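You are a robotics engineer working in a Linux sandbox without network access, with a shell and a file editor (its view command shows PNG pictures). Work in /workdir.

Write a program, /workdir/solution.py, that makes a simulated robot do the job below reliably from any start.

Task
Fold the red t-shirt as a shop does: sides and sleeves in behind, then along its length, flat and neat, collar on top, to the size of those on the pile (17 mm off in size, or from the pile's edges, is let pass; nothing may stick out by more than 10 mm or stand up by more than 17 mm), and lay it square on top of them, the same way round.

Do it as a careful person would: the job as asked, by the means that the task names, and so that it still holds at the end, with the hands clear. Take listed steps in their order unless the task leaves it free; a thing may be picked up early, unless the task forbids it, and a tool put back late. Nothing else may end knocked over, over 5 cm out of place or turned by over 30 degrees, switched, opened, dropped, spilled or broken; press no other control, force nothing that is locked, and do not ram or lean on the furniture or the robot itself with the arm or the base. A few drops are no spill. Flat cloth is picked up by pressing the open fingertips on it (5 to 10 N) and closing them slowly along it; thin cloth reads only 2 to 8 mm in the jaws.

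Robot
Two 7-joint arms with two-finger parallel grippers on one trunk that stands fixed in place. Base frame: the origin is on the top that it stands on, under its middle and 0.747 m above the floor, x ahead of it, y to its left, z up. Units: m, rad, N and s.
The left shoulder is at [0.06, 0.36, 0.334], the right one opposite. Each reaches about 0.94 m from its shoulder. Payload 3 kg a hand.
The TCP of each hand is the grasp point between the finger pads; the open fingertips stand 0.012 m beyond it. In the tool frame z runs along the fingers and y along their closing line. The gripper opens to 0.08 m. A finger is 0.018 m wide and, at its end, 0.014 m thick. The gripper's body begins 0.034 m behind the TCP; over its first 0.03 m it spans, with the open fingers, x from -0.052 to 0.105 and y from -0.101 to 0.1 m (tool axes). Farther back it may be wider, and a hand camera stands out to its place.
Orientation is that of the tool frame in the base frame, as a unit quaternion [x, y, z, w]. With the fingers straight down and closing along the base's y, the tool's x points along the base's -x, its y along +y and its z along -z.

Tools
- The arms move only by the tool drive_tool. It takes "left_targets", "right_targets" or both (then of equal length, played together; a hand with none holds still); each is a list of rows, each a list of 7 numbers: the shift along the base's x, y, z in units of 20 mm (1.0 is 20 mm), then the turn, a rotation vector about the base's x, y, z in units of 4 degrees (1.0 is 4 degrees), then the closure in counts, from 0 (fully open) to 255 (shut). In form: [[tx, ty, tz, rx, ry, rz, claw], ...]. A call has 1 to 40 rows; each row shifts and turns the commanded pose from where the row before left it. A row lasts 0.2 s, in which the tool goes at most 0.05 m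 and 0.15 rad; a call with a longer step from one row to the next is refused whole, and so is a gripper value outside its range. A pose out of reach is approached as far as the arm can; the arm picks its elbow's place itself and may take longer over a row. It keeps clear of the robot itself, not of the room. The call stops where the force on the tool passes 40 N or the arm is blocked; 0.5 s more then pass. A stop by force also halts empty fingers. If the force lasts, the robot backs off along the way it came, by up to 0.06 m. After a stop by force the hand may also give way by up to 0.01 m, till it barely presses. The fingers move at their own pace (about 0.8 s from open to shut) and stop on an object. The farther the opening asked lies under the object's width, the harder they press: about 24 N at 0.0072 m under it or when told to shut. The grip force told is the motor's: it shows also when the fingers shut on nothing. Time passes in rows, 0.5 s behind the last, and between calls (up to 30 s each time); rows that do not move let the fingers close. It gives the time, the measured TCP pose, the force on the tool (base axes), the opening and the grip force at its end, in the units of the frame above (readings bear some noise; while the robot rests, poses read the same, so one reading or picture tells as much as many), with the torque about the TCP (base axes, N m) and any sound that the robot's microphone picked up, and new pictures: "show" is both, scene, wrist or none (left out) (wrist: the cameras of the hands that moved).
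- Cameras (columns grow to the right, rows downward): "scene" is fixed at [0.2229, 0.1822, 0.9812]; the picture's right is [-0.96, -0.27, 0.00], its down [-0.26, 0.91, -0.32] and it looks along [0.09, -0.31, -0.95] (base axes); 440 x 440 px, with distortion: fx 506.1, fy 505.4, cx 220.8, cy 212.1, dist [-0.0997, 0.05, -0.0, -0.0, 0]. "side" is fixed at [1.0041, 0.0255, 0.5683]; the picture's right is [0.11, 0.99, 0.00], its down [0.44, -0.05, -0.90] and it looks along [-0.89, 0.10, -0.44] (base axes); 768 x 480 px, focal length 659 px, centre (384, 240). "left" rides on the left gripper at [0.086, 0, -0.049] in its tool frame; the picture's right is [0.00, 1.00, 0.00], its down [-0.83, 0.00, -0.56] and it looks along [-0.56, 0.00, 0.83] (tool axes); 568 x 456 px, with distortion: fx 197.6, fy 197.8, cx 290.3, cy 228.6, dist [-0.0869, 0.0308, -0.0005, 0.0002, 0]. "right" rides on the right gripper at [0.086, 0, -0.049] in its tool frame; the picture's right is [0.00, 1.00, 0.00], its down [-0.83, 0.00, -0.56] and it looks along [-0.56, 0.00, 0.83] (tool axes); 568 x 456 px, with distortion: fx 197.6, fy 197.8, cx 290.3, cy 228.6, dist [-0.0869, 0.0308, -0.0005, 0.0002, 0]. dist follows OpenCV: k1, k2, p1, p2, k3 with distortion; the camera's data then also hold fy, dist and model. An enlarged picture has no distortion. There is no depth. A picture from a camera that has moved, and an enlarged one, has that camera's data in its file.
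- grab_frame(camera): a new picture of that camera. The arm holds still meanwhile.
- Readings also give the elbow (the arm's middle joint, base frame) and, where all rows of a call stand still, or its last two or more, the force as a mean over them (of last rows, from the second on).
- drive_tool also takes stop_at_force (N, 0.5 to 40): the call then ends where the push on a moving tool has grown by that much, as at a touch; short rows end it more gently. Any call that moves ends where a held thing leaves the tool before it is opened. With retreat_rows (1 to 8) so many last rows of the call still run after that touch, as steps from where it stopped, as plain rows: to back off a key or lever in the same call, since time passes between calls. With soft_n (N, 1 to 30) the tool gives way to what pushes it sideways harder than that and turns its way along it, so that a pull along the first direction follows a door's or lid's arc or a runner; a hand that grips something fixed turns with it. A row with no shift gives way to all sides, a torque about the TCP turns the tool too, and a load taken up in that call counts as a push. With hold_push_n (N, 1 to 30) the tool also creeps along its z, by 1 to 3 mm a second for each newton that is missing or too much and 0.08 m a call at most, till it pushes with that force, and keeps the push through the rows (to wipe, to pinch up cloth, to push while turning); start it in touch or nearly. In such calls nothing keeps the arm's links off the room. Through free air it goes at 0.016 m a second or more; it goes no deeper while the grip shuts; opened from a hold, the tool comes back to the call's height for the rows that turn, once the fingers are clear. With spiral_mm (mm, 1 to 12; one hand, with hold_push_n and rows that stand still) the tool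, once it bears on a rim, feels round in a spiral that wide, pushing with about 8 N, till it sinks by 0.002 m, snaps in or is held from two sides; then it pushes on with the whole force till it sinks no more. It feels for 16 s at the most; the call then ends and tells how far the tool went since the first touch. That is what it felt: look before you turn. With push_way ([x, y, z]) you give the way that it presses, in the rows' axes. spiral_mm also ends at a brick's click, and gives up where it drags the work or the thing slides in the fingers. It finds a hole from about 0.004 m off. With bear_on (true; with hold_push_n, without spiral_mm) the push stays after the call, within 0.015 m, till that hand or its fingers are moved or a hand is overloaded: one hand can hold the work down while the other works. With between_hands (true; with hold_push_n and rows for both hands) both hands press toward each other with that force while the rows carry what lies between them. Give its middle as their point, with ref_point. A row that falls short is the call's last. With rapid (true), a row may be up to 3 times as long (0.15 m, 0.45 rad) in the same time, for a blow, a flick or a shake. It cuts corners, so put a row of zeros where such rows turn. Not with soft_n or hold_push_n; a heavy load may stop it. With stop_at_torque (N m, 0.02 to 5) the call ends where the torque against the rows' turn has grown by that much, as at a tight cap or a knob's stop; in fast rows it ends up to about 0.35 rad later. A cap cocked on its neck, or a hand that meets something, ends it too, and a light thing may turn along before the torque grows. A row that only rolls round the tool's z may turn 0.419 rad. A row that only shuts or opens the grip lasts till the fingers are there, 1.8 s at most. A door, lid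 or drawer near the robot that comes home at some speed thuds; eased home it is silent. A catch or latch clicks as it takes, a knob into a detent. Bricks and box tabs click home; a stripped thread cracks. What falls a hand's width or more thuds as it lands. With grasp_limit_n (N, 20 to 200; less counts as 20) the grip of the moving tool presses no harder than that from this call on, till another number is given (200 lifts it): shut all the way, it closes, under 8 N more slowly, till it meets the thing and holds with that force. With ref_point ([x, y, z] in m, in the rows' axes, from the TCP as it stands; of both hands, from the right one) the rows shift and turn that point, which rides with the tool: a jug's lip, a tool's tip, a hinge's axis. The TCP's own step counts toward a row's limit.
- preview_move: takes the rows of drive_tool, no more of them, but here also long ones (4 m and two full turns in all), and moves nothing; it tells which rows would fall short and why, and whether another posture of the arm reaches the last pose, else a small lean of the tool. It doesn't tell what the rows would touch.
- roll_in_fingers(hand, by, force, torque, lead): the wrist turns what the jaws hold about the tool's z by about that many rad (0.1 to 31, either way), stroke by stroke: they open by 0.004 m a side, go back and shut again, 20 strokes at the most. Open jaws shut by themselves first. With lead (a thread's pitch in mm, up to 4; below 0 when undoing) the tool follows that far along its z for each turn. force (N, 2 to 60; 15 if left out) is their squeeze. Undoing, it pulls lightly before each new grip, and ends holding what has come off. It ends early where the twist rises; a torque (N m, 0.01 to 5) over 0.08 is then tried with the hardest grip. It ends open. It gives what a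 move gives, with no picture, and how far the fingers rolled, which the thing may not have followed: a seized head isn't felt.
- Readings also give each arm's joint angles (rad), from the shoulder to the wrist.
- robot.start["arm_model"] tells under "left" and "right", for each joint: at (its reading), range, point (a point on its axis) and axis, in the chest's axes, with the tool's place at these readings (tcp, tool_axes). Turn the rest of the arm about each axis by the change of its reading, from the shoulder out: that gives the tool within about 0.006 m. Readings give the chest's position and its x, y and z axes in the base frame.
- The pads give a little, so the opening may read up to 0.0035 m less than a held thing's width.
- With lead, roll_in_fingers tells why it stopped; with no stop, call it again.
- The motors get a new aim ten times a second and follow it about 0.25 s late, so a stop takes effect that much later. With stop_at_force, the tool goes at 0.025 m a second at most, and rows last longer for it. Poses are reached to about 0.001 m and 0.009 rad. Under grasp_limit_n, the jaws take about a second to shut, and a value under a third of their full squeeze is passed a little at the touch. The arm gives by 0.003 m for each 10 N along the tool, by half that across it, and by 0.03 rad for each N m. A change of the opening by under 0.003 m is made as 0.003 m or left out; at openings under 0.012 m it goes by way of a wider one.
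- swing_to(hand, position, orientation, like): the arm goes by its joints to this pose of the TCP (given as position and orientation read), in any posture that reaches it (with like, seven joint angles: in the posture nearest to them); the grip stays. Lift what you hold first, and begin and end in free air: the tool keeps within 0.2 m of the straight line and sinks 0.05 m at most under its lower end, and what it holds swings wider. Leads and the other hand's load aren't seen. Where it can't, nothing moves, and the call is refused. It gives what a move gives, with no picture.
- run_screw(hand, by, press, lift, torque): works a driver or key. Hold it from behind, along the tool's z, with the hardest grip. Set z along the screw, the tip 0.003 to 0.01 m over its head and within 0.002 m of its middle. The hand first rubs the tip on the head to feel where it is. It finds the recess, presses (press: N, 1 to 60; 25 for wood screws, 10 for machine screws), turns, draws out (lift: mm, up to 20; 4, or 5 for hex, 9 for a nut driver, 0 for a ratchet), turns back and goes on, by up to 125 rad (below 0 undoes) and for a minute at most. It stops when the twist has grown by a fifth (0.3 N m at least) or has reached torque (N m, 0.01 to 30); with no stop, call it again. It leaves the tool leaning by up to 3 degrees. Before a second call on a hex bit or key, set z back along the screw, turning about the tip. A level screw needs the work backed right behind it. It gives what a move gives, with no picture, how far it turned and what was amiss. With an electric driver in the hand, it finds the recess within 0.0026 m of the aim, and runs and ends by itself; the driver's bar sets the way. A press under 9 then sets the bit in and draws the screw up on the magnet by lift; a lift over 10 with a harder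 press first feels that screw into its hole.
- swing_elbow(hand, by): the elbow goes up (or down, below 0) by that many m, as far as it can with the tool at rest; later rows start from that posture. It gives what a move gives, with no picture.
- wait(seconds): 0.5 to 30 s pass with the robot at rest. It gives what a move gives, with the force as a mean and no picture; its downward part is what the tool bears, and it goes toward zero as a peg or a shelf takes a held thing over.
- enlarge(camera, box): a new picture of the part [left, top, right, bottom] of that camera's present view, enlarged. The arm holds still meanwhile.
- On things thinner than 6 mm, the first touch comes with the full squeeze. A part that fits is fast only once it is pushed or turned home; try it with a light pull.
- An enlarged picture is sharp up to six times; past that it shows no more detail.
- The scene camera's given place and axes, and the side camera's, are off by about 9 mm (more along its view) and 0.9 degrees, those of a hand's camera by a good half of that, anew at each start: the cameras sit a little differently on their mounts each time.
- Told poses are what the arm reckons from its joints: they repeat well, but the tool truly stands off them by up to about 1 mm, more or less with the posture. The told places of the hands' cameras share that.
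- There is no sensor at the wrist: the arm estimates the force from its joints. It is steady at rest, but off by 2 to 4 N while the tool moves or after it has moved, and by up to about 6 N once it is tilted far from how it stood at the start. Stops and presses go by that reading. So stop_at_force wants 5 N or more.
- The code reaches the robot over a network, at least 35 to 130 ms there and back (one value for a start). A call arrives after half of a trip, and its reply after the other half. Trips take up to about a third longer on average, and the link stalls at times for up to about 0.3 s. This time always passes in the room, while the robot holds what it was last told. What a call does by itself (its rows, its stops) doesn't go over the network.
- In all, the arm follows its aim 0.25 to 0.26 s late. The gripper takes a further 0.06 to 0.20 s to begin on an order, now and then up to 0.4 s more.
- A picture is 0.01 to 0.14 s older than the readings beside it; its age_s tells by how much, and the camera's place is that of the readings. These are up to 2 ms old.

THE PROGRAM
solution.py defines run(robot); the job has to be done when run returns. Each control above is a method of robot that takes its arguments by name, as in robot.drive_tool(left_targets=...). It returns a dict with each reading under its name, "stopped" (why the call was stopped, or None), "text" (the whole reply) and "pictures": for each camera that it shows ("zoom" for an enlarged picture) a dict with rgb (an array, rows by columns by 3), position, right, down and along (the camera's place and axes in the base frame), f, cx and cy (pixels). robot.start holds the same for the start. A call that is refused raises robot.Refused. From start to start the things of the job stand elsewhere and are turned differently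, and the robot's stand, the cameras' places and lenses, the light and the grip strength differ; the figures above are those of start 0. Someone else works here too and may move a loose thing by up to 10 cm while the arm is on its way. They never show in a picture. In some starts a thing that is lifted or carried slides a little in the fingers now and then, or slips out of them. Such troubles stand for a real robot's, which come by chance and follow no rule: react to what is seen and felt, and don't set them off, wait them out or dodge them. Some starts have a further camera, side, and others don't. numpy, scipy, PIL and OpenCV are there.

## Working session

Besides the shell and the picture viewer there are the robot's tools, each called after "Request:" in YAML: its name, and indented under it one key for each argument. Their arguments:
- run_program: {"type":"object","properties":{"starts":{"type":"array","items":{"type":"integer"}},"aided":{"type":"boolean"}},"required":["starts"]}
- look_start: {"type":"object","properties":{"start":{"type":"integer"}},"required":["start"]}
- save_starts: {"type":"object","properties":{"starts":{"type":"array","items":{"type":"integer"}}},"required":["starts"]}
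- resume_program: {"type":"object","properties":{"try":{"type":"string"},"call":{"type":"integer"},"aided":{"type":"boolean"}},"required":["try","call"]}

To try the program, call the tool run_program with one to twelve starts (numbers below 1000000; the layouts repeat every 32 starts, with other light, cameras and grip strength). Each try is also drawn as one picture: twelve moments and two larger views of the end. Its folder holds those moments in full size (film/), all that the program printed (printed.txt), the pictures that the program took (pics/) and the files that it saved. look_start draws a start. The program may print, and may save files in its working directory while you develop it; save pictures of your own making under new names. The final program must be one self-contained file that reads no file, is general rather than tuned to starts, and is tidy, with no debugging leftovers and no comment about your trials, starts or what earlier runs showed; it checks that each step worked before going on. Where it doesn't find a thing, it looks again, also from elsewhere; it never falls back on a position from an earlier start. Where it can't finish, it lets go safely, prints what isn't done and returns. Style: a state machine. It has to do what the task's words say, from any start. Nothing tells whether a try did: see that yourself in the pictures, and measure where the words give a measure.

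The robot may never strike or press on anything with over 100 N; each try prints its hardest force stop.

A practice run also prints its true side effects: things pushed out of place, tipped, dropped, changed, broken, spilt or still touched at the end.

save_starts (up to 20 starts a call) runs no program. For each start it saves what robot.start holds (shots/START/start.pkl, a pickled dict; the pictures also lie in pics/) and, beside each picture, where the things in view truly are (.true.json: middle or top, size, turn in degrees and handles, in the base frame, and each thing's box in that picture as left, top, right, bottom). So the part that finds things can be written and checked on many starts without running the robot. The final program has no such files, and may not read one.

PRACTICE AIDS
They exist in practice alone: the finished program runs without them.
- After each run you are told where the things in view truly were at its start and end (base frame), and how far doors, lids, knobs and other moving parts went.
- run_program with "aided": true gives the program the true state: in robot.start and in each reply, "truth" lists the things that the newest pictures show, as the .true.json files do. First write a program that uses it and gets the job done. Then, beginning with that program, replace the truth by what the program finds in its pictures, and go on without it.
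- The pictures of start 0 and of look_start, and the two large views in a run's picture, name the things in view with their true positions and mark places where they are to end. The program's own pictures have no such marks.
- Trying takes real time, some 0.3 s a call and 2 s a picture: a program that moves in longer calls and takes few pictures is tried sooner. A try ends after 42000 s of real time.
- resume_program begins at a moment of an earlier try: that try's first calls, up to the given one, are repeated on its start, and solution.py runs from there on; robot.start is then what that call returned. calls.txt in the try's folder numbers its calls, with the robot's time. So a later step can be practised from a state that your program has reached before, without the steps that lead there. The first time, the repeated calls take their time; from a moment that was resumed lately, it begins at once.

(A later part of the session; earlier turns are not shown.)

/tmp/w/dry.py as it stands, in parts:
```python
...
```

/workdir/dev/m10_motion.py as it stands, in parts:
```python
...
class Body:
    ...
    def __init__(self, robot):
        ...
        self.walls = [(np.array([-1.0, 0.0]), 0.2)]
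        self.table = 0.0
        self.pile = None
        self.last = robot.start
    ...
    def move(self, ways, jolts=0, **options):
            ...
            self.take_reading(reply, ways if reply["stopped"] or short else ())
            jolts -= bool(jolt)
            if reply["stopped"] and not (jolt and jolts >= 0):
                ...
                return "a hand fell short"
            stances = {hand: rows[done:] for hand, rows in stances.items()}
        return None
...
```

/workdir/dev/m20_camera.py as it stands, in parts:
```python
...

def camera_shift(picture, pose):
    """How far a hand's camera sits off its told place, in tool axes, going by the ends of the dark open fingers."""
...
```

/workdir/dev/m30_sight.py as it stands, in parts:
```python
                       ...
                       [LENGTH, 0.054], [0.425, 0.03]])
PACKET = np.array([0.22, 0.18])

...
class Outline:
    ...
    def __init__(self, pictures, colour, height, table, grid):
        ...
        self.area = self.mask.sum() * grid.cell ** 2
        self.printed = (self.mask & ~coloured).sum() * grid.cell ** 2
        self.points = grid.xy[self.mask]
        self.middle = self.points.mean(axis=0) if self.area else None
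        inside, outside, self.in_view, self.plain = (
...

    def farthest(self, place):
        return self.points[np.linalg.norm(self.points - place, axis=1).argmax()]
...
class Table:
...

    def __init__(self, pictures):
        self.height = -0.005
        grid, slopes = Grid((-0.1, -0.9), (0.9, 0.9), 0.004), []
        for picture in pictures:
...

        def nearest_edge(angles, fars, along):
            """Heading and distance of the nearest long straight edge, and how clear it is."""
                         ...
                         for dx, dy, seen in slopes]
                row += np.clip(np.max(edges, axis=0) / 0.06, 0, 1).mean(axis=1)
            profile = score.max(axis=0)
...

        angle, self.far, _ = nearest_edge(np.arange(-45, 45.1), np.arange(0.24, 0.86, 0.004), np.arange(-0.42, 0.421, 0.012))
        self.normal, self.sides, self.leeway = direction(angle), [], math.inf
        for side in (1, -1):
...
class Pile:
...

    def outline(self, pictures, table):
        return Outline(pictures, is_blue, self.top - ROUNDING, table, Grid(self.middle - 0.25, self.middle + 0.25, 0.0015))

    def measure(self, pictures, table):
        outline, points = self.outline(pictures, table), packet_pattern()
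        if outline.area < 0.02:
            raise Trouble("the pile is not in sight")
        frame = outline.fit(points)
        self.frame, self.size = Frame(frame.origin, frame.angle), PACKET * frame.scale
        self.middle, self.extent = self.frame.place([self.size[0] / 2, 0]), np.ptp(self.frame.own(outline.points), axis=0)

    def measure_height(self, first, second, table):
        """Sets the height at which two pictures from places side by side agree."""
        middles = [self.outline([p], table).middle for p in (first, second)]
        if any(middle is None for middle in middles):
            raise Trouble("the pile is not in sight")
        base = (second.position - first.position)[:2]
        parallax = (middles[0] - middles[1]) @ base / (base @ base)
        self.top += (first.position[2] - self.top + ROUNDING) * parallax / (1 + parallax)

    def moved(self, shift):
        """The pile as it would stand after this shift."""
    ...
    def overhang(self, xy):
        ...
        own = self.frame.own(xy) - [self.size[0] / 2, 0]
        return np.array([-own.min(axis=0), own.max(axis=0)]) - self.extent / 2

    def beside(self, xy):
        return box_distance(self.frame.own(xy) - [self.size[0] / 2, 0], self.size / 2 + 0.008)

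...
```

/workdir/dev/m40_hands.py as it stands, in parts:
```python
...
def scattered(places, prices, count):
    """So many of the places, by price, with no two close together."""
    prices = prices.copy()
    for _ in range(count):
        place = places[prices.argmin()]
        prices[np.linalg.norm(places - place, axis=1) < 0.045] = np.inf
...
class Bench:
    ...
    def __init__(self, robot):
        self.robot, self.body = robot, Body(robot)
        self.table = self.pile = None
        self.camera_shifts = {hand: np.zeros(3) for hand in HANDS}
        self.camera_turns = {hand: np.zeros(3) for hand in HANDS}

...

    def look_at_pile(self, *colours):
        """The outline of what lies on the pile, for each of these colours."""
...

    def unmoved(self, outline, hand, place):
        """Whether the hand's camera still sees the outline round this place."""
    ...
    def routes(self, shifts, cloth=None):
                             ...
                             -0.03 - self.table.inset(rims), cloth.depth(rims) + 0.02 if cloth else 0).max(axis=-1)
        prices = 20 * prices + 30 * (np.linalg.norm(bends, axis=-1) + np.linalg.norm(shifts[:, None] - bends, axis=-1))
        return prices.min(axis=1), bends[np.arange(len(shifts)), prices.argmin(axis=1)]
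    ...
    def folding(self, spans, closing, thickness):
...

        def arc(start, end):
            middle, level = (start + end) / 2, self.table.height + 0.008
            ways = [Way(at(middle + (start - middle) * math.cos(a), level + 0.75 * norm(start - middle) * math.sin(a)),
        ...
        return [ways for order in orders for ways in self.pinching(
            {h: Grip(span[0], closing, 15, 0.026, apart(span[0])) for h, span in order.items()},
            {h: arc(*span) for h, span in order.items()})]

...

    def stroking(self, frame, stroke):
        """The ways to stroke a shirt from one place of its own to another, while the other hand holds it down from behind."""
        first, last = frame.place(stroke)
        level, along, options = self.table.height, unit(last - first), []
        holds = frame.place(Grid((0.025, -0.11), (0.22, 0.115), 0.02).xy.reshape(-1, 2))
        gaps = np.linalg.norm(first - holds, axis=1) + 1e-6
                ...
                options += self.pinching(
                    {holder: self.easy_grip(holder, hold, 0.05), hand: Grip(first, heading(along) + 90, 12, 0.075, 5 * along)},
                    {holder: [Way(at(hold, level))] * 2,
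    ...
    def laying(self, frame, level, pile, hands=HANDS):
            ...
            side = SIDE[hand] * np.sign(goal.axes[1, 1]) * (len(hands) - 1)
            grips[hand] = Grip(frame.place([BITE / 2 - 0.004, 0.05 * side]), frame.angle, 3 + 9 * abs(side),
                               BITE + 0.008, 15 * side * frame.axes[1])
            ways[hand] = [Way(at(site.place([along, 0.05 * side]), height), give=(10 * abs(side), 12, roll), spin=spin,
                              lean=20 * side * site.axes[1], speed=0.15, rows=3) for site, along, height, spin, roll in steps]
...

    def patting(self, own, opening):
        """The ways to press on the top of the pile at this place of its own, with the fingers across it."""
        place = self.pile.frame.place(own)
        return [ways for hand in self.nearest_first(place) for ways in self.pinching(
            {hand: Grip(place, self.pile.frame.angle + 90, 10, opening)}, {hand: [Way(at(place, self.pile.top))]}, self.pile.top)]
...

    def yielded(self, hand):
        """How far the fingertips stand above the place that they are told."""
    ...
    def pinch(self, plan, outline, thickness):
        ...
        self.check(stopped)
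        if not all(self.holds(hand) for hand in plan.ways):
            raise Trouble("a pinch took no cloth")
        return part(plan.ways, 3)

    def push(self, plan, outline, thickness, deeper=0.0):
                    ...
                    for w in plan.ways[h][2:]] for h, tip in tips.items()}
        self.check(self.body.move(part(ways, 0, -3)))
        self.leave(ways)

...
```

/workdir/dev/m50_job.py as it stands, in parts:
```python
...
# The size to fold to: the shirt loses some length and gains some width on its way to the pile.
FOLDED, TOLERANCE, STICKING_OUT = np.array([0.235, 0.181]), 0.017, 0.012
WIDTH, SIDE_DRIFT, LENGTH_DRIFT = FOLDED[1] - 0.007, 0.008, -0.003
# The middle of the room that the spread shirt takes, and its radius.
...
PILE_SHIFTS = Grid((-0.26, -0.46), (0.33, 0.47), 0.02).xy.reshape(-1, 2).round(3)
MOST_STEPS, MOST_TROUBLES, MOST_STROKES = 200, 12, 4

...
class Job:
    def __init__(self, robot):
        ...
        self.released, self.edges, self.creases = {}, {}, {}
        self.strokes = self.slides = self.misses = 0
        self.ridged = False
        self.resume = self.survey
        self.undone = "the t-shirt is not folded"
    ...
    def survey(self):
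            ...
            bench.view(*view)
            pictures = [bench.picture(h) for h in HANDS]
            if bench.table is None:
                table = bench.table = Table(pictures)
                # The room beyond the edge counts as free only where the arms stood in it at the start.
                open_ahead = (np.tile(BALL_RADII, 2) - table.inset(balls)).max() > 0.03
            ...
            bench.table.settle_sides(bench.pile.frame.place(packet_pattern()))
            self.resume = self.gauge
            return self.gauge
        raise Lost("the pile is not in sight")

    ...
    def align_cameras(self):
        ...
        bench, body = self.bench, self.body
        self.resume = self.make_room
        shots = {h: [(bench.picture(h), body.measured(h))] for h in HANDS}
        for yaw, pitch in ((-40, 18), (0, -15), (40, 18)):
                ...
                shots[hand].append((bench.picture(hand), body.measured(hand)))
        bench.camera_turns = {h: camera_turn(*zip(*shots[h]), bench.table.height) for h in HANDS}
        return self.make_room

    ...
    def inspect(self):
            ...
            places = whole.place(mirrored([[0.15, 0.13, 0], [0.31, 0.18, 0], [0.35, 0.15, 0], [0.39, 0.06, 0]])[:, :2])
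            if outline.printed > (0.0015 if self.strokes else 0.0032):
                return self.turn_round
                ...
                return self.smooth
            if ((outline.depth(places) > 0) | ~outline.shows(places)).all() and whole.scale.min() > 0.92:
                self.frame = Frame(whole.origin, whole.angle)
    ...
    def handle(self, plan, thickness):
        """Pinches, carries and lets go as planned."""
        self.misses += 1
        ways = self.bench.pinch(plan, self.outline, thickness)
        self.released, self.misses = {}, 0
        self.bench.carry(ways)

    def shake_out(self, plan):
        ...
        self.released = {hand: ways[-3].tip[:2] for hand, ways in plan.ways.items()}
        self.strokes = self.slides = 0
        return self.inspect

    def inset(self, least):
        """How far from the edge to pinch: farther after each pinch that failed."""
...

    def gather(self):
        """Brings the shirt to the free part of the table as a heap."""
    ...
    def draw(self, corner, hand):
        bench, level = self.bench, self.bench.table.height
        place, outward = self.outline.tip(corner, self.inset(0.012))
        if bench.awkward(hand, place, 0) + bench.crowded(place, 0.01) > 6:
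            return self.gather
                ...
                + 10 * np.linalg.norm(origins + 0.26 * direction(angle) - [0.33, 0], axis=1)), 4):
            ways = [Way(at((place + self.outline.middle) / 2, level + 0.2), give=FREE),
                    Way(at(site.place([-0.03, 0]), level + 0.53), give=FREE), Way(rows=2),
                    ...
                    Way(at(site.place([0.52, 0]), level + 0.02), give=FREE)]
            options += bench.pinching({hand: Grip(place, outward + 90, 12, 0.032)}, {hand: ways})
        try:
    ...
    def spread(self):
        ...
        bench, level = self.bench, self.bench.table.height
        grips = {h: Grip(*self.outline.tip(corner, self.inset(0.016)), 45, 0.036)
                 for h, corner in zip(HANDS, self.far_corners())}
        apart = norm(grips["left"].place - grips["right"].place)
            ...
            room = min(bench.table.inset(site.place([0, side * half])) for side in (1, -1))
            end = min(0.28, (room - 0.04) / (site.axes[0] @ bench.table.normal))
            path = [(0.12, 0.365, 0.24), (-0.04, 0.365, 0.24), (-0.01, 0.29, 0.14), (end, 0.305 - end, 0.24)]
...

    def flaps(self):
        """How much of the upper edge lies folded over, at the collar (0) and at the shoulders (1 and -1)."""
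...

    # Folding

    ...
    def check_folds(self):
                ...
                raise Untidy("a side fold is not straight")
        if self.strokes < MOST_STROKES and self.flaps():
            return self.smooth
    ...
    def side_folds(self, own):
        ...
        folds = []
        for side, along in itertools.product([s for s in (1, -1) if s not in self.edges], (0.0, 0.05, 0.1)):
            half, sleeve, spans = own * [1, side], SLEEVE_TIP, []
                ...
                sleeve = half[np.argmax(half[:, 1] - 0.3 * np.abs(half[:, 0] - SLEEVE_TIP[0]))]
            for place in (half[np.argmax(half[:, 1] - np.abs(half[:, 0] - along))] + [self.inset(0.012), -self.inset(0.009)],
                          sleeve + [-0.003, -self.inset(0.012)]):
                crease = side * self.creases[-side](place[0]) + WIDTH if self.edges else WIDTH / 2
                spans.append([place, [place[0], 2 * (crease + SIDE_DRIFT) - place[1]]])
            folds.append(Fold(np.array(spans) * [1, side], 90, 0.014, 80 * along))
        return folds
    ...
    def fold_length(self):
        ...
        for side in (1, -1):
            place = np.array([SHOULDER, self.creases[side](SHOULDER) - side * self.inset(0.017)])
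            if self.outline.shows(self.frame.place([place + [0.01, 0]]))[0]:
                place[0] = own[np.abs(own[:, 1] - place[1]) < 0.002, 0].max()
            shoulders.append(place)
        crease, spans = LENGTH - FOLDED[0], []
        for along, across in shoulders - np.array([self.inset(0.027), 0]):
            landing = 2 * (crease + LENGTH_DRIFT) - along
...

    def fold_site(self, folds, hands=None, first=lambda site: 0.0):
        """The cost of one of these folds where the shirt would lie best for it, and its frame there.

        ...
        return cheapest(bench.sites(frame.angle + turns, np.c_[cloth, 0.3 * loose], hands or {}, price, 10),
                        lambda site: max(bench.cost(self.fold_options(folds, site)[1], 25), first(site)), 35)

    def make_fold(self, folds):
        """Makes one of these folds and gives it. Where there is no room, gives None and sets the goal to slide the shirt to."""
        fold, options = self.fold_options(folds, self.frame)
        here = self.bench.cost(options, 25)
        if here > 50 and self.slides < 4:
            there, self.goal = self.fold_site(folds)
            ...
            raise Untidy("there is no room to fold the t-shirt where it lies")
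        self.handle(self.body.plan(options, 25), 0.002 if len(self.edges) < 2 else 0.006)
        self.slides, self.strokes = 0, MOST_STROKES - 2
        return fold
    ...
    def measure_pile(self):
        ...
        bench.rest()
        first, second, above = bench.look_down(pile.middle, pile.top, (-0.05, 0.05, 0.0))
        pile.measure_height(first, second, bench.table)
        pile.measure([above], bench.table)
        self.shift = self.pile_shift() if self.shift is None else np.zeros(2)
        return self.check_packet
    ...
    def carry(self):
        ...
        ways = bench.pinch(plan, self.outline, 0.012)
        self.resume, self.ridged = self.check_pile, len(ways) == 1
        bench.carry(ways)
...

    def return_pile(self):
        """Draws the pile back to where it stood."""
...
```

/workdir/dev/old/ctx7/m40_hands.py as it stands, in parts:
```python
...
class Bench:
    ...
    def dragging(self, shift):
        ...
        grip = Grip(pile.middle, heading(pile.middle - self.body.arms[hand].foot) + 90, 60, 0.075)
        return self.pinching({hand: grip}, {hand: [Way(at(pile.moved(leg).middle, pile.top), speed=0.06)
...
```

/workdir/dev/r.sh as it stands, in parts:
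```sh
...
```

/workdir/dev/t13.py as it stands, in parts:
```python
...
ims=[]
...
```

```bash
cd /workdir/dev; cat > /tmp/w/p2.py <<'E'
import sys; sys.path.insert(0,'/workdir/dev')
from ed import *
sub(M1,"            jolts -= bool(jolt)","            stances = {hand: rows[done:]",'''            done, jolts = int(jolt[1]) - 1 if jolt else int(short[1]) if short else 40, jolts - bool(jolt)
            offs = np.abs([self.tip(hand) - rows[:max(done, 1)][-1].pose[:3] for hand, rows in stances.items()])
            if reply["stopped"] and not (jolt and jolts >= 0 and (offs < [0.035, 0.035, 0.006]).all()):
                return reply["stopped"]
            if short and offs.max() > 0.035:
                return "a hand fell short"
''')
# ---- pictures
rep(M2,'''def camera_shift(''','''def relief(pictures, grid, heights):
    """The height of each cell: the one of these at which the grain of the cloth agrees best between the pictures."""
    level, grains = np.median(heights), []
    for picture in pictures:
        shade = np.log(grid.flatten(picture, level)[0].mean(axis=2, dtype=np.float32) + 10)
        grain = cv2.GaussianBlur(shade, (0, 0), 0.001 / grid.cell) - cv2.GaussianBlur(shade, (0, 0), 0.003 / grid.cell)
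        grains.append(np.tanh(grain / 0.012))

    def discord(height):
        views = [grid.sample(grain, p.position[:2] + (grid.xy - p.position[:2]) * (p.position[2] - level) / (p.position[2] - height))
                 for p, grain in zip(pictures, grains)]
        apart, whole = (cv2.GaussianBlur(v, (0, 0), 0.006 / grid.cell) for v in (np.var(views, 0), np.mean(np.square(views), 0)))
        return apart / (whole + 1e-6)

    return ndimage.median_filter(heights[np.argmin([discord(height) for height in heights], axis=0)], 9)


def camera_shift(''')
# ---- sight
rep(M3,'''        self.printed = (self.mask & ~coloured).sum() * grid.cell ** 2
        self.points = grid.xy[self.mask]
''','''        self.points, self.print_points = grid.xy[self.mask], grid.xy[self.mask & ~coloured]
        self.printed = len(self.print_points) * grid.cell ** 2
''')
rep(M3,'''    def farthest(self''','''    def shortfall(self, places, way):
        """How far the patch ends short of each of these places, going along this way; zero where that end is not in view."""
        backs = np.arange(0, 0.26, 0.003)
        short = backs[(self.depth(places[:, None] - np.outer(backs, way)) > 0).argmax(axis=1)]
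        return short * self.shows(places - np.outer(short, way))

    def farthest(self''')
rep(M3,"def nearest_edge(angles, fars, along):","def nearest_edge(angles, fars, along, contrast=0.06):")
rep(M3,"axis=0) / 0.06, 0, 1)","axis=0) / contrast, 0, 1)")
rep(M3,'''        angle, self.far, _ = nearest_edge(np.arange(-45, 45.1), np.arange(0.24, 0.86, 0.004), np.arange(-0.42, 0.421, 0.012))
''','''        along = np.arange(-0.42, 0.421, 0.012)
        angle, far, _ = nearest_edge(np.arange(-45, 45.1), np.arange(0.24, 0.86, 0.004), along)
        angle, self.far, _ = nearest_edge(angle + np.arange(-2, 2.1, 0.25), far + np.arange(-0.012, 0.03, 0.002), along, 1.0)
''')
sub(M3,"    def outline(self, pictures","    def moved(self",'''    def measure(self, pictures, table):
        outline = Outline(pictures, is_blue, self.top - ROUNDING, table, Grid(self.middle - 0.25, self.middle + 0.25, 0.0015))
        if outline.area < 0.02:
            raise Trouble("the pile is not in sight")
        fitted = outline.fit(packet_pattern())
        frame = Frame(fitted.origin, fitted.angle)
        own = frame.own(outline.points)
        self.size = np.ptp(own, axis=0)
        self.frame = Frame(frame.place(own.min(axis=0) + [0, self.size[1] / 2]), frame.angle)
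        self.middle = self.frame.place([self.size[0] / 2, 0])

    def surface(self, pictures, lowest, highest):
        """Places all over the pile, short of its rim, and how far they stand above its top."""
        grid = Grid(self.middle - 0.17, self.middle + 0.17, 0.0012)
        inner = self.beside(grid.xy) < -0.022
        return grid.xy[inner], relief(pictures, grid, self.top + np.arange(lowest, highest, 0.001))[inner] - self.top

''')
rep(M3,"- self.extent / 2","- self.size / 2")
rep(M3,"self.size / 2 + 0.008)","self.size / 2 + 0.006)")
E
python3 /tmp/w/p2.py; cat > t14.py <<'E'
from t12 import *
ims=[]
for run in sorted(os.path.basename(d) for d in glob.glob('/workdir/runs/073_*')):
    L=log(run); sn=snaps(run); tb=sn[max(sn)]['bench']['table']; t=S.Table([pic(f'/workdir/runs/{run}/p00{n}.pkl') for n in('2_left','3_right')]); print(run,S.heading(t.normal),round(t.far-tb.far,3))
print([(s,round(S.heading(t.normal),1),round(float(t.far),3)) for s in range(32) for t in [S.Table([S.Picture(p) for h,p in pickle.load(open(glob.glob(f'/workdir/runs/0*_start{s}/survey.pkl')[0],'rb'))['pictures'].items() if h in S.HANDS])]])
for run,a in (('073_start160',160),('073_start169',308),('073_start169',339),('061_start112',164)):
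    L=log(run); sn=snaps(run); ns=[e['n'] for e in L[a:] if e['call']=='enlarge'][:3]; ps=[cpic(run,n,L,sn) for n in ns]
    b=sn[min(k for k in sn if k>ns[0])]['bench']; P=b['pile']; t=time.time(); xy,z=P.surface(ps,-0.03,0.03); t=time.time()-t
    T=[t for x in L[:ns[-1]] for t in x.get('truth') or [] if 'blue' in t['name']][-1]; z+=P.top; P.top=np.percentile(z,92); P.measure(ps[-1:],b['table'])
    print(run,round(t,1),np.round(1000*(np.percentile(z,[1,10,50,92,99,100])-T['foot_top_z'][1])),P.size,np.round(1000*(P.frame.own(T['centre'])-[P.size[0]/2,0])),S.wrap(P.frame.angle-90-T['yaw']))
    g=S.Grid(P.middle-.17,P.middle+.17,0.0012); H=np.zeros(g.shape); i=np.round(g.index(xy)).astype(int); H[i[:,0],i[:,1]]=z-P.top+0.03
    ims+=[cv2.applyColorMap(np.uint8(np.clip(H/0.045,0,1)*255),cv2.COLORMAP_JET)[:,:,::-1]]
sheet(ims,4,300,300)
E
python3 t14.py
```

```text
073_start160 1.25 0.002
073_start162 -14.250000000000002 0.002
073_start164 12.0 0.004
073_start169 -2.5 0.002
073_start171 -9.5 0.002
073_start175 -13.5 0.004
[(0, -0.2, 0.544), (1, 3.5, 0.522), (2, -15.0, 0.446), (3, -5.8, 0.484), (4, 12.2, 0.684), (5, -5.2, 0.662), (6, 4.2, 0.498), (7, 9.7, 0.71), (8, -1.5, 0.536), (9, -2.8, 0.474), (10, -10.5, 0.458), (11, -9.5, 0.404), (12, 14.8, 0.68), (13, 0.5, 0.472), (14, -30.5, 0.374), (15, -13.2, 0.398), (16, -5.0, 0.492), (17, -32.2, 0.336), (18, 9.7, 0.688), (19, 14.5, 0.642), (20, 7.5, 0.704), (21, 9.2, 0.68), (22, -4.2, 0.52), (23, -3.5, 0.498), (24, 0.0, 0.538), (25, 2.3, 0.53), (26, 12.8, 0.634), (27, 6.8, 0.476), (28, -10.5, 0.49), (29, 10.8, 0.688), (30, -9.2, 0.496), (31, -10.0, 0.494)]
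073_start160 0.6 [-19. -11.  -5.   2.  10.  14.] [0.21897565 0.18093993] [-0. -1.] 0.8570277335691401
073_start169 0.5 [-15.  -7.  -2.   0.   5.   6.] [0.21955079 0.18237542] [1. 0.] 1.111623214022785
073_start169 0.5 [-13.  -7.  -3.   1.   3.   3.] [0.20804206 0.1816091 ] [-5.  0.] 1.3273569200293593
061_start112 0.5 [-14.  -9.  -6.  -0.   5.  20.] [0.21997028 0.18217766] [0. 0.] 0.31613231095550987
```

View /workdir/v/a.png

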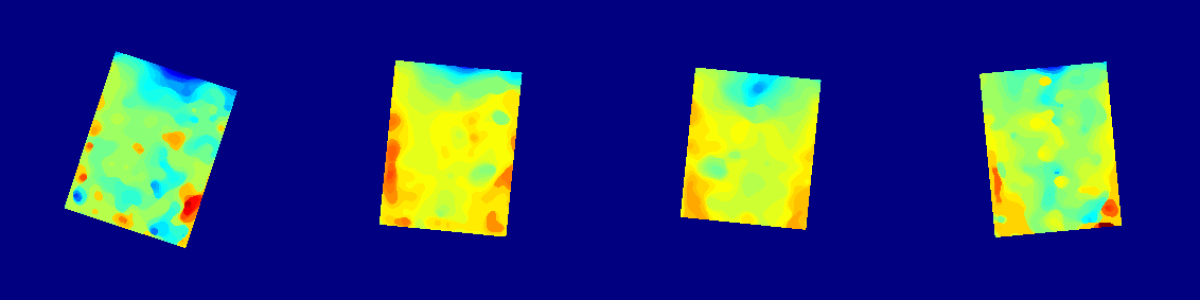

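```bash
cd /workdir/dev; cat > /tmp/w/p3.py <<'E'
import sys; sys.path.insert(0,'/workdir/dev')
from ed import *
sub(M2,"def relief(","def camera_shift(",'''def relief(pictures, grid, heights):
    """Points of a surface. For each cell of the last picture, the height at which the others show the same grain of cloth."""
    level, grains = np.median(heights), []
    for picture in pictures:
        shade = np.log(grid.flatten(picture, level)[0].mean(axis=2, dtype=np.float32) + 10)
        grain = cv2.GaussianBlur(shade, (0, 0), 0.001 / grid.cell) - cv2.GaussianBlur(shade, (0, 0), 0.003 / grid.cell)
        grains.append(np.tanh(grain / 0.012))

    def sighted(picture, xy, old, new):
        return picture.position[:2] + (xy - picture.position[:2]) * (picture.position[2] - new) / (picture.position[2] - old)

    def discord(height):
        xy = sighted(pictures[-1], grid.xy, level, height)
        views = [grid.sample(grain, sighted(picture, xy, height, level)) for picture, grain in zip(pictures, grains)]
        apart, whole = (cv2.GaussianBlur(v, (0, 0), 0.007 / grid.cell) for v in (np.var(views, 0), np.mean(np.square(views), 0)))
        return apart / (whole + 1e-6)

    found = ndimage.median_filter(heights[np.argmin([discord(height) for height in heights], axis=0)], 13)[..., None]
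    return np.dstack([sighted(pictures[-1], grid.xy, level, found), found]).reshape(-1, 3)


''')
sub(M3,"    def surface(self","    def moved(self",'''    def surface(self, pictures, lowest, highest):
        """Points all over the pile, short of its rim, with their heights above its top."""
        points = relief(pictures, Grid(self.middle - 0.17, self.middle + 0.17, 0.0012), self.top + np.arange(lowest, highest, 0.001))
        return points[self.beside(points) < -0.022] - self.top * UP

''')
E
python3 /tmp/w/p3.py; sed -i '3,5d; s/xy,z=P.surface(ps,-0.03,0.03);/q=P.surface(ps,-0.03,0.03); xy,z=q[:,:2],q[:,2];/' t14.py; python3 t14.py
```

```text
073_start160 0.7 [-18.  -8.  -6.  -4.   5.  11.] [0.22205916 0.18411185] [ 0. -1.] 0.4993865531710924
073_start169 0.6 [-13.  -6.  -2.   0.   4.   5.] [0.21955079 0.18237542] [1. 0.] 1.111623214022785
073_start169 0.6 [-13.  -7.  -3.   1.   3.   3.] [0.20804206 0.1816091 ] [-5.  0.] 1.3273569200293593
061_start112 0.6 [-11.  -9.  -5.  -2.  -1.   7.] [0.22060483 0.1835215 ] [1. 0.] 0.11385416282007554
```

```bash
cd /workdir/dev; cat > /tmp/w/p4.py <<'E'
import sys; sys.path.insert(0,'/workdir/dev')
from ed import *
rep(M3,'''    def __init__(self, pictures):
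        self.height = -0.005
''','''    def __init__(self, pictures, height):
        self.height = height
''')
rep(M1,"        self.table = 0.0\n","        self.table = -0.005\n")
# ---- hands
rep(M4,'''        self.table = self.pile = None
''','''        self.table = self.pile = None
        self.missed = []
''')
sub(M4,"    def look_at_pile(","    def unmoved(",'''    def look_at_pile(self, *colours, pictures=None):
        """The outline of what lies on the pile, for each of these colours."""
        middle, top = self.pile.middle, self.pile.top
        pictures, grid = pictures or self.look_down(middle, top), Grid(middle - 0.2, middle + 0.2, 0.0015)
        return [Outline(pictures, colour, top + 0.011, self.table, grid) for colour in colours]

''')
rep(M4,'''        prices = 20 * prices + 30 * (np''','''        prices += 0.5 * excess(0.004 - self.table.inset(rims)).max(axis=-1)
        prices = 20 * prices + 30 * (np''')
sub(M4,"        def arc(start, end):","            middle, level",'''        def grip(start, end):
            """Both fingers bear, the outer one a little more. After a miss they close the other way, and from wider apart."""
            misses = self.misses(start)
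            square = direction(closing + 90 * misses + 90)
            return Grip(start, closing + 90 * misses, 15, 0.026 + 0.005 * misses,
                        apart(start) @ square * square + 1.5 * unit(start - end))

        def arc(start, end):
''')
rep(M4,"{h: Grip(span[0], closing, 15, 0.026, apart(span[0])) for h, span in order.items()},\n            {h: arc","{h: grip(*span) for h, span in order.items()}, {h: arc")
rep(M4,'''            misses = self.misses(start)
            square = direction(closing + 90 * misses + 90)
            return Grip(start, closing + 90 * misses, 15, 0.026 + 0.005 * misses,
                        apart(start) @ square * square + 1.5 * unit(start - end))
''','''            misses = self.misses(start)
            square = direction(closing + 90 + 90 * misses * (norm(apart(start)) < 5))
            return Grip(start, heading(square) - 90, 15, 0.026 + 0.006 * misses,
                        apart(start) @ square * square + 1.5 * unit(start - end))
''')
rep(M4,'''    def stroking(self, frame, stroke):
        """The ways to stroke a shirt from one place of its own to another, while the other hand holds it down from behind."""
        first, last = frame.place(stroke)
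''','''    def stroking(self, frame, flap, width):
        """The ways to stroke open a flap of this width, while the other hand holds the shirt down from behind."""
        rim, way = FLAPS[flap]
        first, last = frame.place(rim.mean(axis=0) + np.outer([-min(2 * width + 0.035, 0.275), 0.025], way))
        opening = min(0.7 * norm(rim[-1] - rim[0]), 0.075)
''')
rep(M4,"Grid((0.025, -0.11), (0.22, 0.115), 0.02)","Grid((0.025, -0.11), (0.22 + 0.11 * abs(way[1]), 0.115), 0.02)")
rep(M4,"12, 0.075, 5 * along)","12, opening, 5 * along)")
rep(M4,"give=(10 * abs(side), 12, roll)","give=(3 * abs(side), 12, roll)")
rep(M4,"3 + 9 * abs(side)","3 + 7 * abs(side)")
rep(M4,'''    def yielded(self, hand):''','''    def misses(self, place):
        """How often a pinch near this place has taken no cloth since the last one that held."""
        return min(3, sum(norm(place - missed) < 0.07 for missed in self.missed))

    def yielded(self, hand):''')
rep(M4,'''        if not all(self.holds(hand) for hand in plan.ways):
            raise Trouble("a pinch took no cloth")
''','''        empty = [tip[:2] for hand, tip in tips.items() if not self.holds(hand)]
        self.missed = self.missed + empty if empty else []
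        if empty:
            raise Trouble("a pinch took no cloth")
''')
rep(M4,'''        self.check(self.body.move(part(ways, 0, -3)))
        self.leave(ways)''','''        self.check(self.body.move(part(ways, 0, -3), jolts=3))
        self.leave(ways)''')
rep(M3,'''PACKET = np''','''# The parts of the upper edge that may lie folded over: places along each, and the way to stroke it open.
FLAPS = [(np.linspace([0.425, -0.05], [0.425, 0.05], 9), direction(0))] + [
    (np.linspace(first, last, 9) * [1, side], direction(side * way)) for side in (1, -1)
    for first, last, way in (([0.418, 0.075], [0.37, 0.18], 20), ([0.325, 0.243], [0.275, 0.213], 95))]
PACKET = np''')
# ---- job
rep(M5,"WIDTH, SIDE_DRIFT, LENGTH_DRIFT = FOLDED[1] - 0.007","WIDTH, SIDE_DRIFT, LENGTH_DRIFT = FOLDED[1] - 0.009")
rep(M5,'''FOLDED, TOLERANCE, STICKING_OUT = np.array([0.235, 0.181]), 0.017, 0.012
''','''FOLDED, THICKNESS, TOLERANCE = np.array([0.235, 0.179]), 0.021, 0.017
''')
rep(M5,"MOST_STEPS, MOST_TROUBLES, MOST_STROKES = 200, 12, 4","""# How far a hand shifts sideways between the pictures that give a height.
STEREO = (-0.05, 0.05, 0.0)
MOST_STEPS, MOST_TROUBLES, MOST_PATS = 300, 20, 12""")
rep(M5,'''        self.strokes = self.slides = self.misses = 0
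        self.ridged = False
''','''        self.stroked, self.bumps = [], []
        self.slides = self.pats = 0
        self.gauged = self.ridged = False
''')
sub(M5,"            if bench.table is None:","                # The room",'''            if view is WIDE_VIEWS[0]:
                table = bench.table = Table(pictures, body.table)
''')
rep(M5,'''            self.resume = self.gauge
            return self.gauge
''','''            self.resume = self.make_room if self.gauged else self.gauge
            return self.resume
''')
rep(M5,'''        self.resume = self.make_room
        shots =''','''        self.resume, self.gauged = self.survey, True
        shots =''')
rep(M5,'''bench.table.height) for h in HANDS}
        return self.make_room''','''bench.table.height) for h in HANDS}
        return self.survey''')
sub(M5,"            if outline.printed > (0.0015","            if ((outline.depth(places)",'''            # The print is on the chest. On a flap that lies over the back it shows only in part, or nearer to the hem.
            if outline.printed > (0.0026 if 0 in flaps else 0.0015) and self.frame.own(outline.print_points)[:, 0].mean() > 0.222:
                return self.turn_round
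            # A collar that two strokes have not brought out lies underneath.
            if flaps and (0 in flaps or self.flap_width(0) < 0.06):
                return self.smooth
''')
rep(M5,'''        self.misses += 1
        ways = self.bench.pinch(plan, self.outline, thickness)
        self.released, self.misses = {}, 0
''','''        ways = self.bench.pinch(plan, self.outline, thickness)
        self.released = {}
''')
rep(M5,"        self.strokes = self.slides = 0\n","        self.stroked, self.slides = [], 0\n")
sub(M5,"    def inset(self, least):","    def gather(self",'''    def farther(self, place):
        """How much farther from the edge to pinch near this place, for the pinches that failed there."""
        return 0.005 * self.bench.misses(place)

    def corner_grip(self, corner, inset, turn, play, opening):
        """A grip on a corner, clear of the table's edge, with the fingers closing so many degrees off the way that it points."""
        table, farther = self.bench.table, self.farther(corner)
        place, outward = self.outline.tip(corner, inset + farther)
        return Grip(place - max(0, 0.016 + farther - table.inset(place)) * table.normal, outward + turn, play, opening + farther)

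''')
rep(M5,'''        place, outward = self.outline.tip(corner, self.inset(0.012))
        if bench.awkward(hand, place, 0) + bench.crowded(place, 0.01) > 6:''','''        grip = self.corner_grip(corner, 0.012, 90, 12, 0.032)
        if bench.awkward(hand, grip.place, 0) + bench.crowded(grip.place, 0.01) > 6:''')
rep(M5,"at((place + self.outline.middle) / 2","at((grip.place + self.outline.middle) / 2")
rep(M5,"{hand: Grip(place, outward + 90, 12, 0.032)}","{hand: grip}")
rep(M5,'''{h: Grip(*self.outline.tip(corner, self.inset(0.016)), 45, 0.036)
                 for h, corner''','''{h: self.corner_grip(corner, 0.016, 0, 45, 0.036) for h, corner''')
rep(M5,"(room - 0.04) /","(room - 0.012) /")
sub(M5,"    def flaps(self):","    # Folding",'''    def flap_width(self, flap):
        rim, way = FLAPS[flap]
        return np.percentile(self.outline.shortfall(self.frame.place(rim), way @ self.frame.axes), 70)

    def flaps(self):
        """The widths of the flaps that are worth a stroke, by their numbers; that of the collar is 0."""
        widths = {flap: self.flap_width(flap) for flap, (_, way) in enumerate(FLAPS)
                  if self.stroked.count(flap) < 2 and np.sign(way[1]) not in self.edges}
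        return {flap: width for flap, width in widths.items() if width > 0.02 + 0.012 * self.stroked.count(flap) * bool(flap)}

    def smooth(self):
        """Slides the shirt to where it can be folded, and strokes open its upper edge, which lands folded over."""
        bench, frame = self.bench, self.frame
        flap, width = max(self.flaps().items(), key=lambda pair: pair[1] - 0.06 * abs(FLAPS[pair[0]][1][1]) ** 0.5)
        if not (self.stroked or self.edges or self.slides):
            hands = {h: [[0.06, 0, 0], [LENGTH + 0.04, 0, 0]] for h in HANDS}
            self.goal = self.fold_site(self.side_folds(pattern()), hands,
                                       lambda site: bench.cost(bench.stroking(site, flap, width), 25))[1] or frame
            if np.linalg.norm(self.goal.place(HALF_SHIRT) - frame.place(HALF_SHIRT), axis=1).max() > 0.025:
                return self.slide
        try:
            plan = self.body.plan(bench.stroking(frame, flap, width), 40)
        except NoWay:
            self.stroked.append(flap)
        else:
            bench.push(plan, self.outline, 0.004 + 0.004 * len(self.edges))
        self.stroked.append(flap)
        return self.resume

''')
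rep(M5,"if self.strokes < MOST_STROKES and self.flaps():","if self.flaps():")
rep(M5,"(0.0, 0.05, 0.1)):","(0.0, 0.03, 0.06)):")
rep(M5,'''            for place in (half[np.argmax(half[:, 1] - np.abs(half[:, 0] - along))] + [self.inset(0.012), -self.inset(0.009)],
                          sleeve + [-0.003, -self.inset(0.012)]):
''','''            hem = half[np.argmax(half[:, 1] - np.abs(half[:, 0] - along))]
            for corner, inset in ((hem, [0.012, -0.009]), (sleeve, [-0.003, -0.012])):
                place = corner + inset + np.sign(inset) * self.farther(self.frame.place(corner * [1, side]))
''')
rep(M5,"0.014, 80 * along)","0.014, 1.3 * excess(along))")
rep(M5,'''            place = np.array([SHOULDER, self.creases[side](SHOULDER) - side * self.inset(0.017)])
''','''            place = np.array([SHOULDER, self.creases[side](SHOULDER) - side * 0.017])
            farther = self.farther(self.frame.place(place))
''')
rep(M5,"shoulders.append(place)","shoulders.append(place - [0.027 + farther, 0])")
rep(M5,"in shoulders - np.array([self.inset(0.027), 0]):","in shoulders:")
sub(M5,"    def fold_site(self","        \"\"\"The cost of one",'''    def fold_cost(self, folds, site):
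        fold, options = self.fold_options(folds, site)
        return fold.price + self.bench.cost(options, 25)

    def fold_site(self, folds, hands=None, first=lambda site: 0.0):
''')
rep(M5,"max(bench.cost(self.fold_options(folds, site)[1], 25), first(site))","max(self.fold_cost(folds, site), first(site))")
rep(M5,'''        fold, options = self.fold_options(folds, self.frame)
        here = self.bench.cost(options, 25)
''','''        here = self.fold_cost(folds, self.frame)
''')
rep(M5,'''        self.handle(self.body.plan(options, 25), 0.002''','''        fold, options = self.fold_options(folds, self.frame)
        self.handle(self.body.plan(options, 25), 0.002''')
rep(M5,"self.slides, self.strokes = 0, MOST_STROKES - 2","self.slides, self.stroked = 0, list(set(self.stroked))")
sub(M5,"        first, second, above =","        self.shift = self.pile_shift()",'''        pictures = bench.look_down(pile.middle, pile.top, STEREO)
        pile.measure(pictures[-1:], bench.table)
        pile.top += np.median(pile.surface(pictures, -0.03, 0.03)[:, 2]) + ROUNDING / 2
        pile.measure(pictures[-1:], bench.table)
''')
sub(M5,"        self.resume, self.ridged = self.check_pile","    def return_pile",'''        self.resume, self.ridged, self.pats = self.check_pile, len(ways) == 1, 0
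        bench.carry(ways)
        return self.check_pile

    def check_pile(self):
        """Measures how far the shirt stands up, and compares its edges with those of the pile under it."""
        bench, pile = self.bench, self.bench.pile
        self.resume = self.check_pile
        if not self.pats:
            bench.rest()
        pictures = bench.look_down(pile.middle, pile.top, STEREO)
        shirt, both = bench.look_at_pile(is_red, is_red_or_blue, pictures=pictures[-1:])
        if not shirt.area or pile.beside(shirt.points).min() > 0:
            return self.check_packet
        self.outline, beyond = shirt, pile.overhang(shirt.points)
        surface = pile.surface(pictures, 0.0, 0.06)
        surface = surface[shirt.depth(surface[:, :2]) > 0.012] - THICKNESS * UP
        standing = np.percentile(surface[:, 2], 99) if len(surface) else math.inf
        print(f"edges beyond those of the pile: {np.round(1000 * beyond.T).astype(int).tolist()} mm, "
              f"standing up: {1000 * standing:.0f} mm")
        off = max(np.abs(beyond).max(), np.abs(beyond.sum(axis=0)).max(), (pile.overhang(both.points) - beyond).max())
        if off < 2 * TOLERANCE and standing > 0.65 * TOLERANCE and self.pats < MOST_PATS:
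            high = surface[surface[:, 2] > 0.55 * TOLERANCE]
            self.bumps = list(scattered(high[:, :2], -high[:, 2], 4))
            return self.pat
        if max(off, standing) > TOLERANCE:
            raise Untidy("the t-shirt does not lie flat and square on the pile")
        self.undone, self.resume = "the pile is not back in its place", self.finish
        return self.finish

    def pat(self):
        """Presses the bumps flat. A ridge along the front is smoothed instead, by opening the fingers on it."""
        bench = self.bench
        places = bench.pile.frame.place([[0.15, 0], [0.085, 0]]) if self.ridged else self.bumps
        openings = np.arange(0.025, 0.061, 0.007) if self.ridged else [0.02]
        self.ridged, self.pats = False, self.pats + max(len(places), 3)
        for place in places:
            with contextlib.suppress(NoWay):
                plan = self.body.plan(bench.patting(place, openings[0]), 40)
                (hand, tip), = bench.touch(plan, None, 0.012).items()
                bench.check(self.body.move({hand: [Way(tip, claw=claw_for(opening)) for opening in openings]
                                            + plan.ways[hand][1::-1]}))
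        return self.check_pile

''')
rep(M4,'''    def patting(self, own, opening):
        """The ways to press on the top of the pile at this place of its own, with the fingers across it."""
        place = self.pile.frame.place(own)
''','''    def patting(self, place, opening):
        """The ways to press on the top of the pile at this place, with the fingers across it."""
''')
rep(M4,'''    """So many of the places, by price, with no two close together."""
    prices = prices.copy()
    for _ in range(count):
''','''    """Up to so many of the places, by price, with no two close together."""
    prices = prices.copy()
    for _ in range(count):
        if prices.min() == np.inf:
            return
''')
rep('world.py',"    b.pile.measure_height=lambda *a:None\n","    S.Pile.surface=lambda self,*a:np.array([[*self.middle,-0.0045]])\n")
rep('world.py',"room=.035,floor","room=.035,gap=.035,floor")
E
python3 /tmp/w/p4.py; time sh all.sh | sed 's/draw_out/draw/g;s/fold_//g' | cut -c1-240
```

```text
Still running in the background as job /tmp/bash_jobs.1000/fb068d6df010 (pid 12396).
```

```bash
sort -n /tmp/w/a0.txt /tmp/w/a1.txt | sed 's/draw_out/draw/g;s/fold_//g;s,/[0-9]*s,,g' | cut -c1-230
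```

```text
0 draw 1 spread 4 smooth 6 13 slide (10) 1 1 smooth 13 side 5 5 side 4 4 length x 22 slide (54) 1 1 length 23 23 x 36 slide (-70) 3 3 36 carry 36
1 draw 1 spread 4 smooth 5 18 slide (-10) 0 0 smooth 17 side 5 5 side x 5 slide (-84) 1 1 side 5 5 length 72 21 slide (-18) 0 0 length 63 79 6 slide (0) 0 0 length 13 13 6 slide (70) 12 12 6 fetch_pile [0.16, -0.28] 1 6 carry 6 re
2 draw 6 spread 22 smooth x 1 32 2 slide (-50) 3 3 smooth 2 side 31 31 side x 6 slide (-54) 2 2 side 6 6 length x 70 14 slide (6) 0 0 length 41 41 64 25 slide (70) 16 16 25 carry 25
3 draw 1 spread 8 smooth 12 10 slide (-20) 0 0 smooth 10 side 11 11 side x 6 slide (-78) 1 1 side 7 7 length x 20 slide (0) 0 0 length 35 35 73 10 slide (70) 5 5 10 carry 10
4 draw gather 0 draw 1 spread 5 smooth 3 22 slide (-25) 1 1 smooth 17 side 2 2 side x 2 slide (12) 3 3 side 2 2 length x 17 slide (-36) 0 0 length 17 17 x 22 slide (-70) 5 5 22 fetch_pile [0.06, 0.1] 0 22 carry 22 return_pile 0
5 2 room[0.38, -0.43] draw gather 0 draw 1 spread 9 smooth 3 14 slide (-35) 3 3 smooth 13 side 3 3 side 49 15 slide (-12) 0 0 side 15 15 length 74 28 slide (-12) 0 0 length 28 28 x 11 slide (-70) 3 3 12 carry 12 return_pile 2
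6 0 room[0.33, 0.48] draw 10 spread 4 smooth 9 15 slide (-15) 0 0 smooth 16 side 7 7 side x 5 slide (-84) 1 1 side 5 5 length 62 21 slide (-12) 0 0 length 20 20 x 13 slide (70) 5 5 13 carry 13 return_pile 1
7 draw gather 0 draw 1 spread 3 smooth 3 20 slide (-25) 1 1 smooth 19 side 3 3 side 15 15 length 169 10 slide (-30) 0 0 length 10 10 x x 83 x slide (-70) 3 3 113 22 slide (-65) 3 3 21 fetch_pile [0.1, 0.34] 0 21 carry 21 return_pi
8 draw 1 spread 4 smooth 6 13 slide (10) 0 0 smooth 13 side 4 4 side x 5 slide (78) 1 1 side 6 6 length x 25 slide (24) 0 0 length 25 25 95 17 slide (-70) 6 6 17 fetch_pile [0.18, -0.22] 1 15 carry 15 return_pile 1
9 draw 1 spread 5 smooth 6 11 slide (35) 1 1 smooth 2 side 6 6 side x 5 slide (78) 1 1 side 6 6 length x 32 slide (6) 0 0 length 16 16 100 x 9 slide (-70) 5 5 18 fetch_pile [0.16, -0.3] 1 11 carry 11 return_pile 1
10 draw 1 spread 7 smooth 11 5 slide (35) 1 1 smooth 4 side 11 11 side x 6 slide (72) 1 1 side 6 6 length x 27 slide (-24) 0 0 length 27 27 25 fetch_pile [0.08, -0.2] 0 23 carry 23 return_pile 0
11 draw 1 spread 19 side x 20 slide (40) 2 2 smooth 18 side 19 19 side x 22 slide (72) 1 1 side 22 22 length x 44 30 slide (-18) 1 1 length 29 29 38 fetch_pile [0.12, -0.32] 1 89 x 22 slide (-70) 3 3 22 carry 22 return_pile 6
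12 draw 1 spread 4 smooth 3 11 slide (-20) 0 0 smooth 12 side 3 3 side 5 5 length 59 11 slide (-42) 1 1 length 11 11 x 83 x 105 slide (-70) 7 7 x 17 slide (-60) 2 2 59 fetch_pile [0.1, 0.34] 0 59 carry 59 return_pile 0
13 draw 1 spread 5 smooth 19 12 slide (-15) 0 0 smooth 12 side 20 20 side x 7 slide (-78) 1 1 side 9 9 length x x 24 slide (30) 0 0 length 26 26 55 carry 55
14 draw 2 spread 9 smooth 5 63 5 27 slide (20) 1 1 smooth 27 side 5 5 side x 9 slide (72) 3 3 side 9 9 length x 31 slide (-12) 1 1 length 41 41 x 26 slide (-70) 7 7 26 carry 26
15 draw 2 spread 19 side x 13 slide (35) 1 1 smooth 31 side 12 12 side x 20 slide (72) 2 2 side 17 17 length x 32 slide (-18) 2 2 length 39 39 x x x 68 slide (-70) 74 35 35 x x x x slide (-60) 19 19 x x x x slide (0) 9 9 x carry x
16 draw 1 spread 4 smooth 19 7 slide (-15) 1 1 smooth 7 side 20 20 side x 5 slide (-84) 4 4 side 5 5 length x 17 slide (-6) 0 0 length 13 13 80 13 slide (70) 2 2 13 carry 13
17 draw 4 spread 61 smooth 17 25 slide (55) 4 4 smooth 27 side 18 18 side x 13 slide (42) 1 1 side 11 11 length x 53 37 32 slide (-6) 0 0 length 32 32 x 292 x x slide (-70) 2 2 198 x x 65 slide (-50) 31 31 65 x x 66 fetch_pile [-0
18 1 room[0.41, -0.45] draw gather 0 draw 1 spread 2 smooth 3 5 slide (35) 1 1 smooth 5 side 2 2 side 23 23 length 41 41 x x x x slide (-70) 52 52 x 40 slide (-70) 2 2 40 carry 40 return_pile 1
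19 draw gather 0 draw 1 spread 4 smooth 3 8 slide (40) 1 1 smooth 15 side 3 3 side x 43 61 6 slide (42) 1 1 side 6 6 length x 47 81 10 slide (24) 1 1 length 10 10 7 fetch_pile [0.2, 0.16] 4 7 carry 7 return_pile 4
20 draw gather 0 draw 1 spread 6 smooth 3 16 slide (-25) 1 1 smooth 17 side 3 3 side 22 22 length x 10 slide (-30) 0 0 length 11 11 x x x x slide (-70) 2 2 x 14 slide (-65) 2 2 14 fetch_pile [0.16, 0.28] 1 14 carry 14 return_pile 
21 draw gather 0 draw 1 spread 3 smooth 3 5 slide (35) 1 1 smooth 5 side 2 2 side 24 24 length 42 42 x 24 slide (70) 8 8 24 fetch_pile [0.22, 0.28] 1 24 carry 24 return_pile 1
22 draw 1 spread 4 smooth 7 17 slide (10) 0 0 smooth 18 side 8 8 side x 5 slide (84) 1 1 side 5 5 length x 25 slide (18) 0 0 length 25 25 x 38 slide (-70) 6 6 36 carry 36
24 draw 1 spread 10 smooth 5 18 slide (-10) 1 1 smooth 17 side 5 5 side 7 7 length x 21 slide (-54) 1 1 length 23 23 41 carry 41
26 draw gather 0 draw 1 spread 4 smooth 26 2 slide (-60) 1 1 smooth 2 side 27 27 side x 21 slide (-42) 1 1 side 29 29 length x 57 25 slide (-24) 0 0 length 25 25 !!! not enough reach for the left arm near [0.43 0.19 0.21] rest vie
```

```bash
cd /workdir/dev; cat > /tmp/w/p5.py <<'E'
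import sys; sys.path.insert(0,'/workdir/dev')
from ed import *
rep(M4,"def stroking(self, frame, flap, width):","def stroking(self, frame, flap, width, half=BODY):")
rep(M4,"Grid((0.025, -0.11), (0.22 + 0.11 * abs(way[1]), 0.115), 0.02)","Grid((0.025, 0.04 - half), (0.22 + 0.11 * abs(way[1]), half - 0.03), 0.02)")
rep(M5,"bench.stroking(frame, flap, width), 40)","bench.stroking(frame, flap, width, WIDTH / 2 if self.edges else BODY), 40)")
E
python3 /tmp/w/p5.py; sort -n /tmp/w/a0.txt /tmp/w/a1.txt | grep -a '!!!' | sed 's/ draw.*!!!/ /' | cut -c1-230; cat dry.py | head -30; python3 mk.py "go=go,most=dict(make_room=1,inspect=12,recover=4)" c2.py; python3 -m pyflakes ../solution.py 2>&1 | head
```

```text
26  not enough reach for the left arm near [0.43 0.19 0.21] rest view go begin begin rows
"""dry.py layout: runs solution.py's moves on the kinematic stand-in, without pictures"""
import sys,types,os,fake
M=types.ModuleType('M'); exec(compile(open('/workdir/solution.py').read(),'solution.py','exec'),M.__dict__); os.chdir('/tmp/w')
M.Bench.unmoved=lambda *a:True; M.shoot=lambda *a:None; M.Bench.enlarged=M.Bench.picture=lambda *a:None
def check_packet(s): pass
def check_pile(s): pass
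M.Job.check_packet=check_packet; M.Job.check_pile=check_pile; open('notes.txt','w').close()
import numpy as np
plan1=M.Body.plan
def plan(body,o,*k):
    try: return plan1(body,o,*k)
    except M.NoWay:
        if os.environ.get('D'):
            st=dict(body.now)
            for h,(first,*_) in o[0].items(): p=body.keys(h,st[h].pose,[first])[0][1]; st[h]=M.Stance(p,0,body.arms[h].posture(p))
            c,W=body.arrange(o[0],st); paths={h:np.array([[*w.tip,w.yaw,w.pitch,w.roll] for w in v])[None] for h,v in W.items()}; J,left=body.margins(paths,st,8)
            for i in range(len(W[h])): print('  ',*[f"{h[0]} {np.round(p[0,i,:3],2).tolist()}{np.round(p[0,i,3:]).astype(int).tolist()} {np.round(J[h][0,i],1).tolist()}" for h,p in paths.items()],*[f"{h[0]}.{k}{v[0,i].argmin()}={v[0,i].min():.3f}" for (h,k),v in left.items() if v[0,i].min()<dict(reach=.18,aim=-.02,room=.035,floor=.014)[k]])
        raise
M.Body.plan=plan
try: M.run(fake.Fake(M,int(sys.argv[1])))
except Exception as e: print('FAILED',repr(e))
print(''.join(l[:200] for l in open('notes.txt') if 'plan' in l[:10] or 'Error' in l or 'nopeek' in l))
python3.13: No module named pyflakes
```

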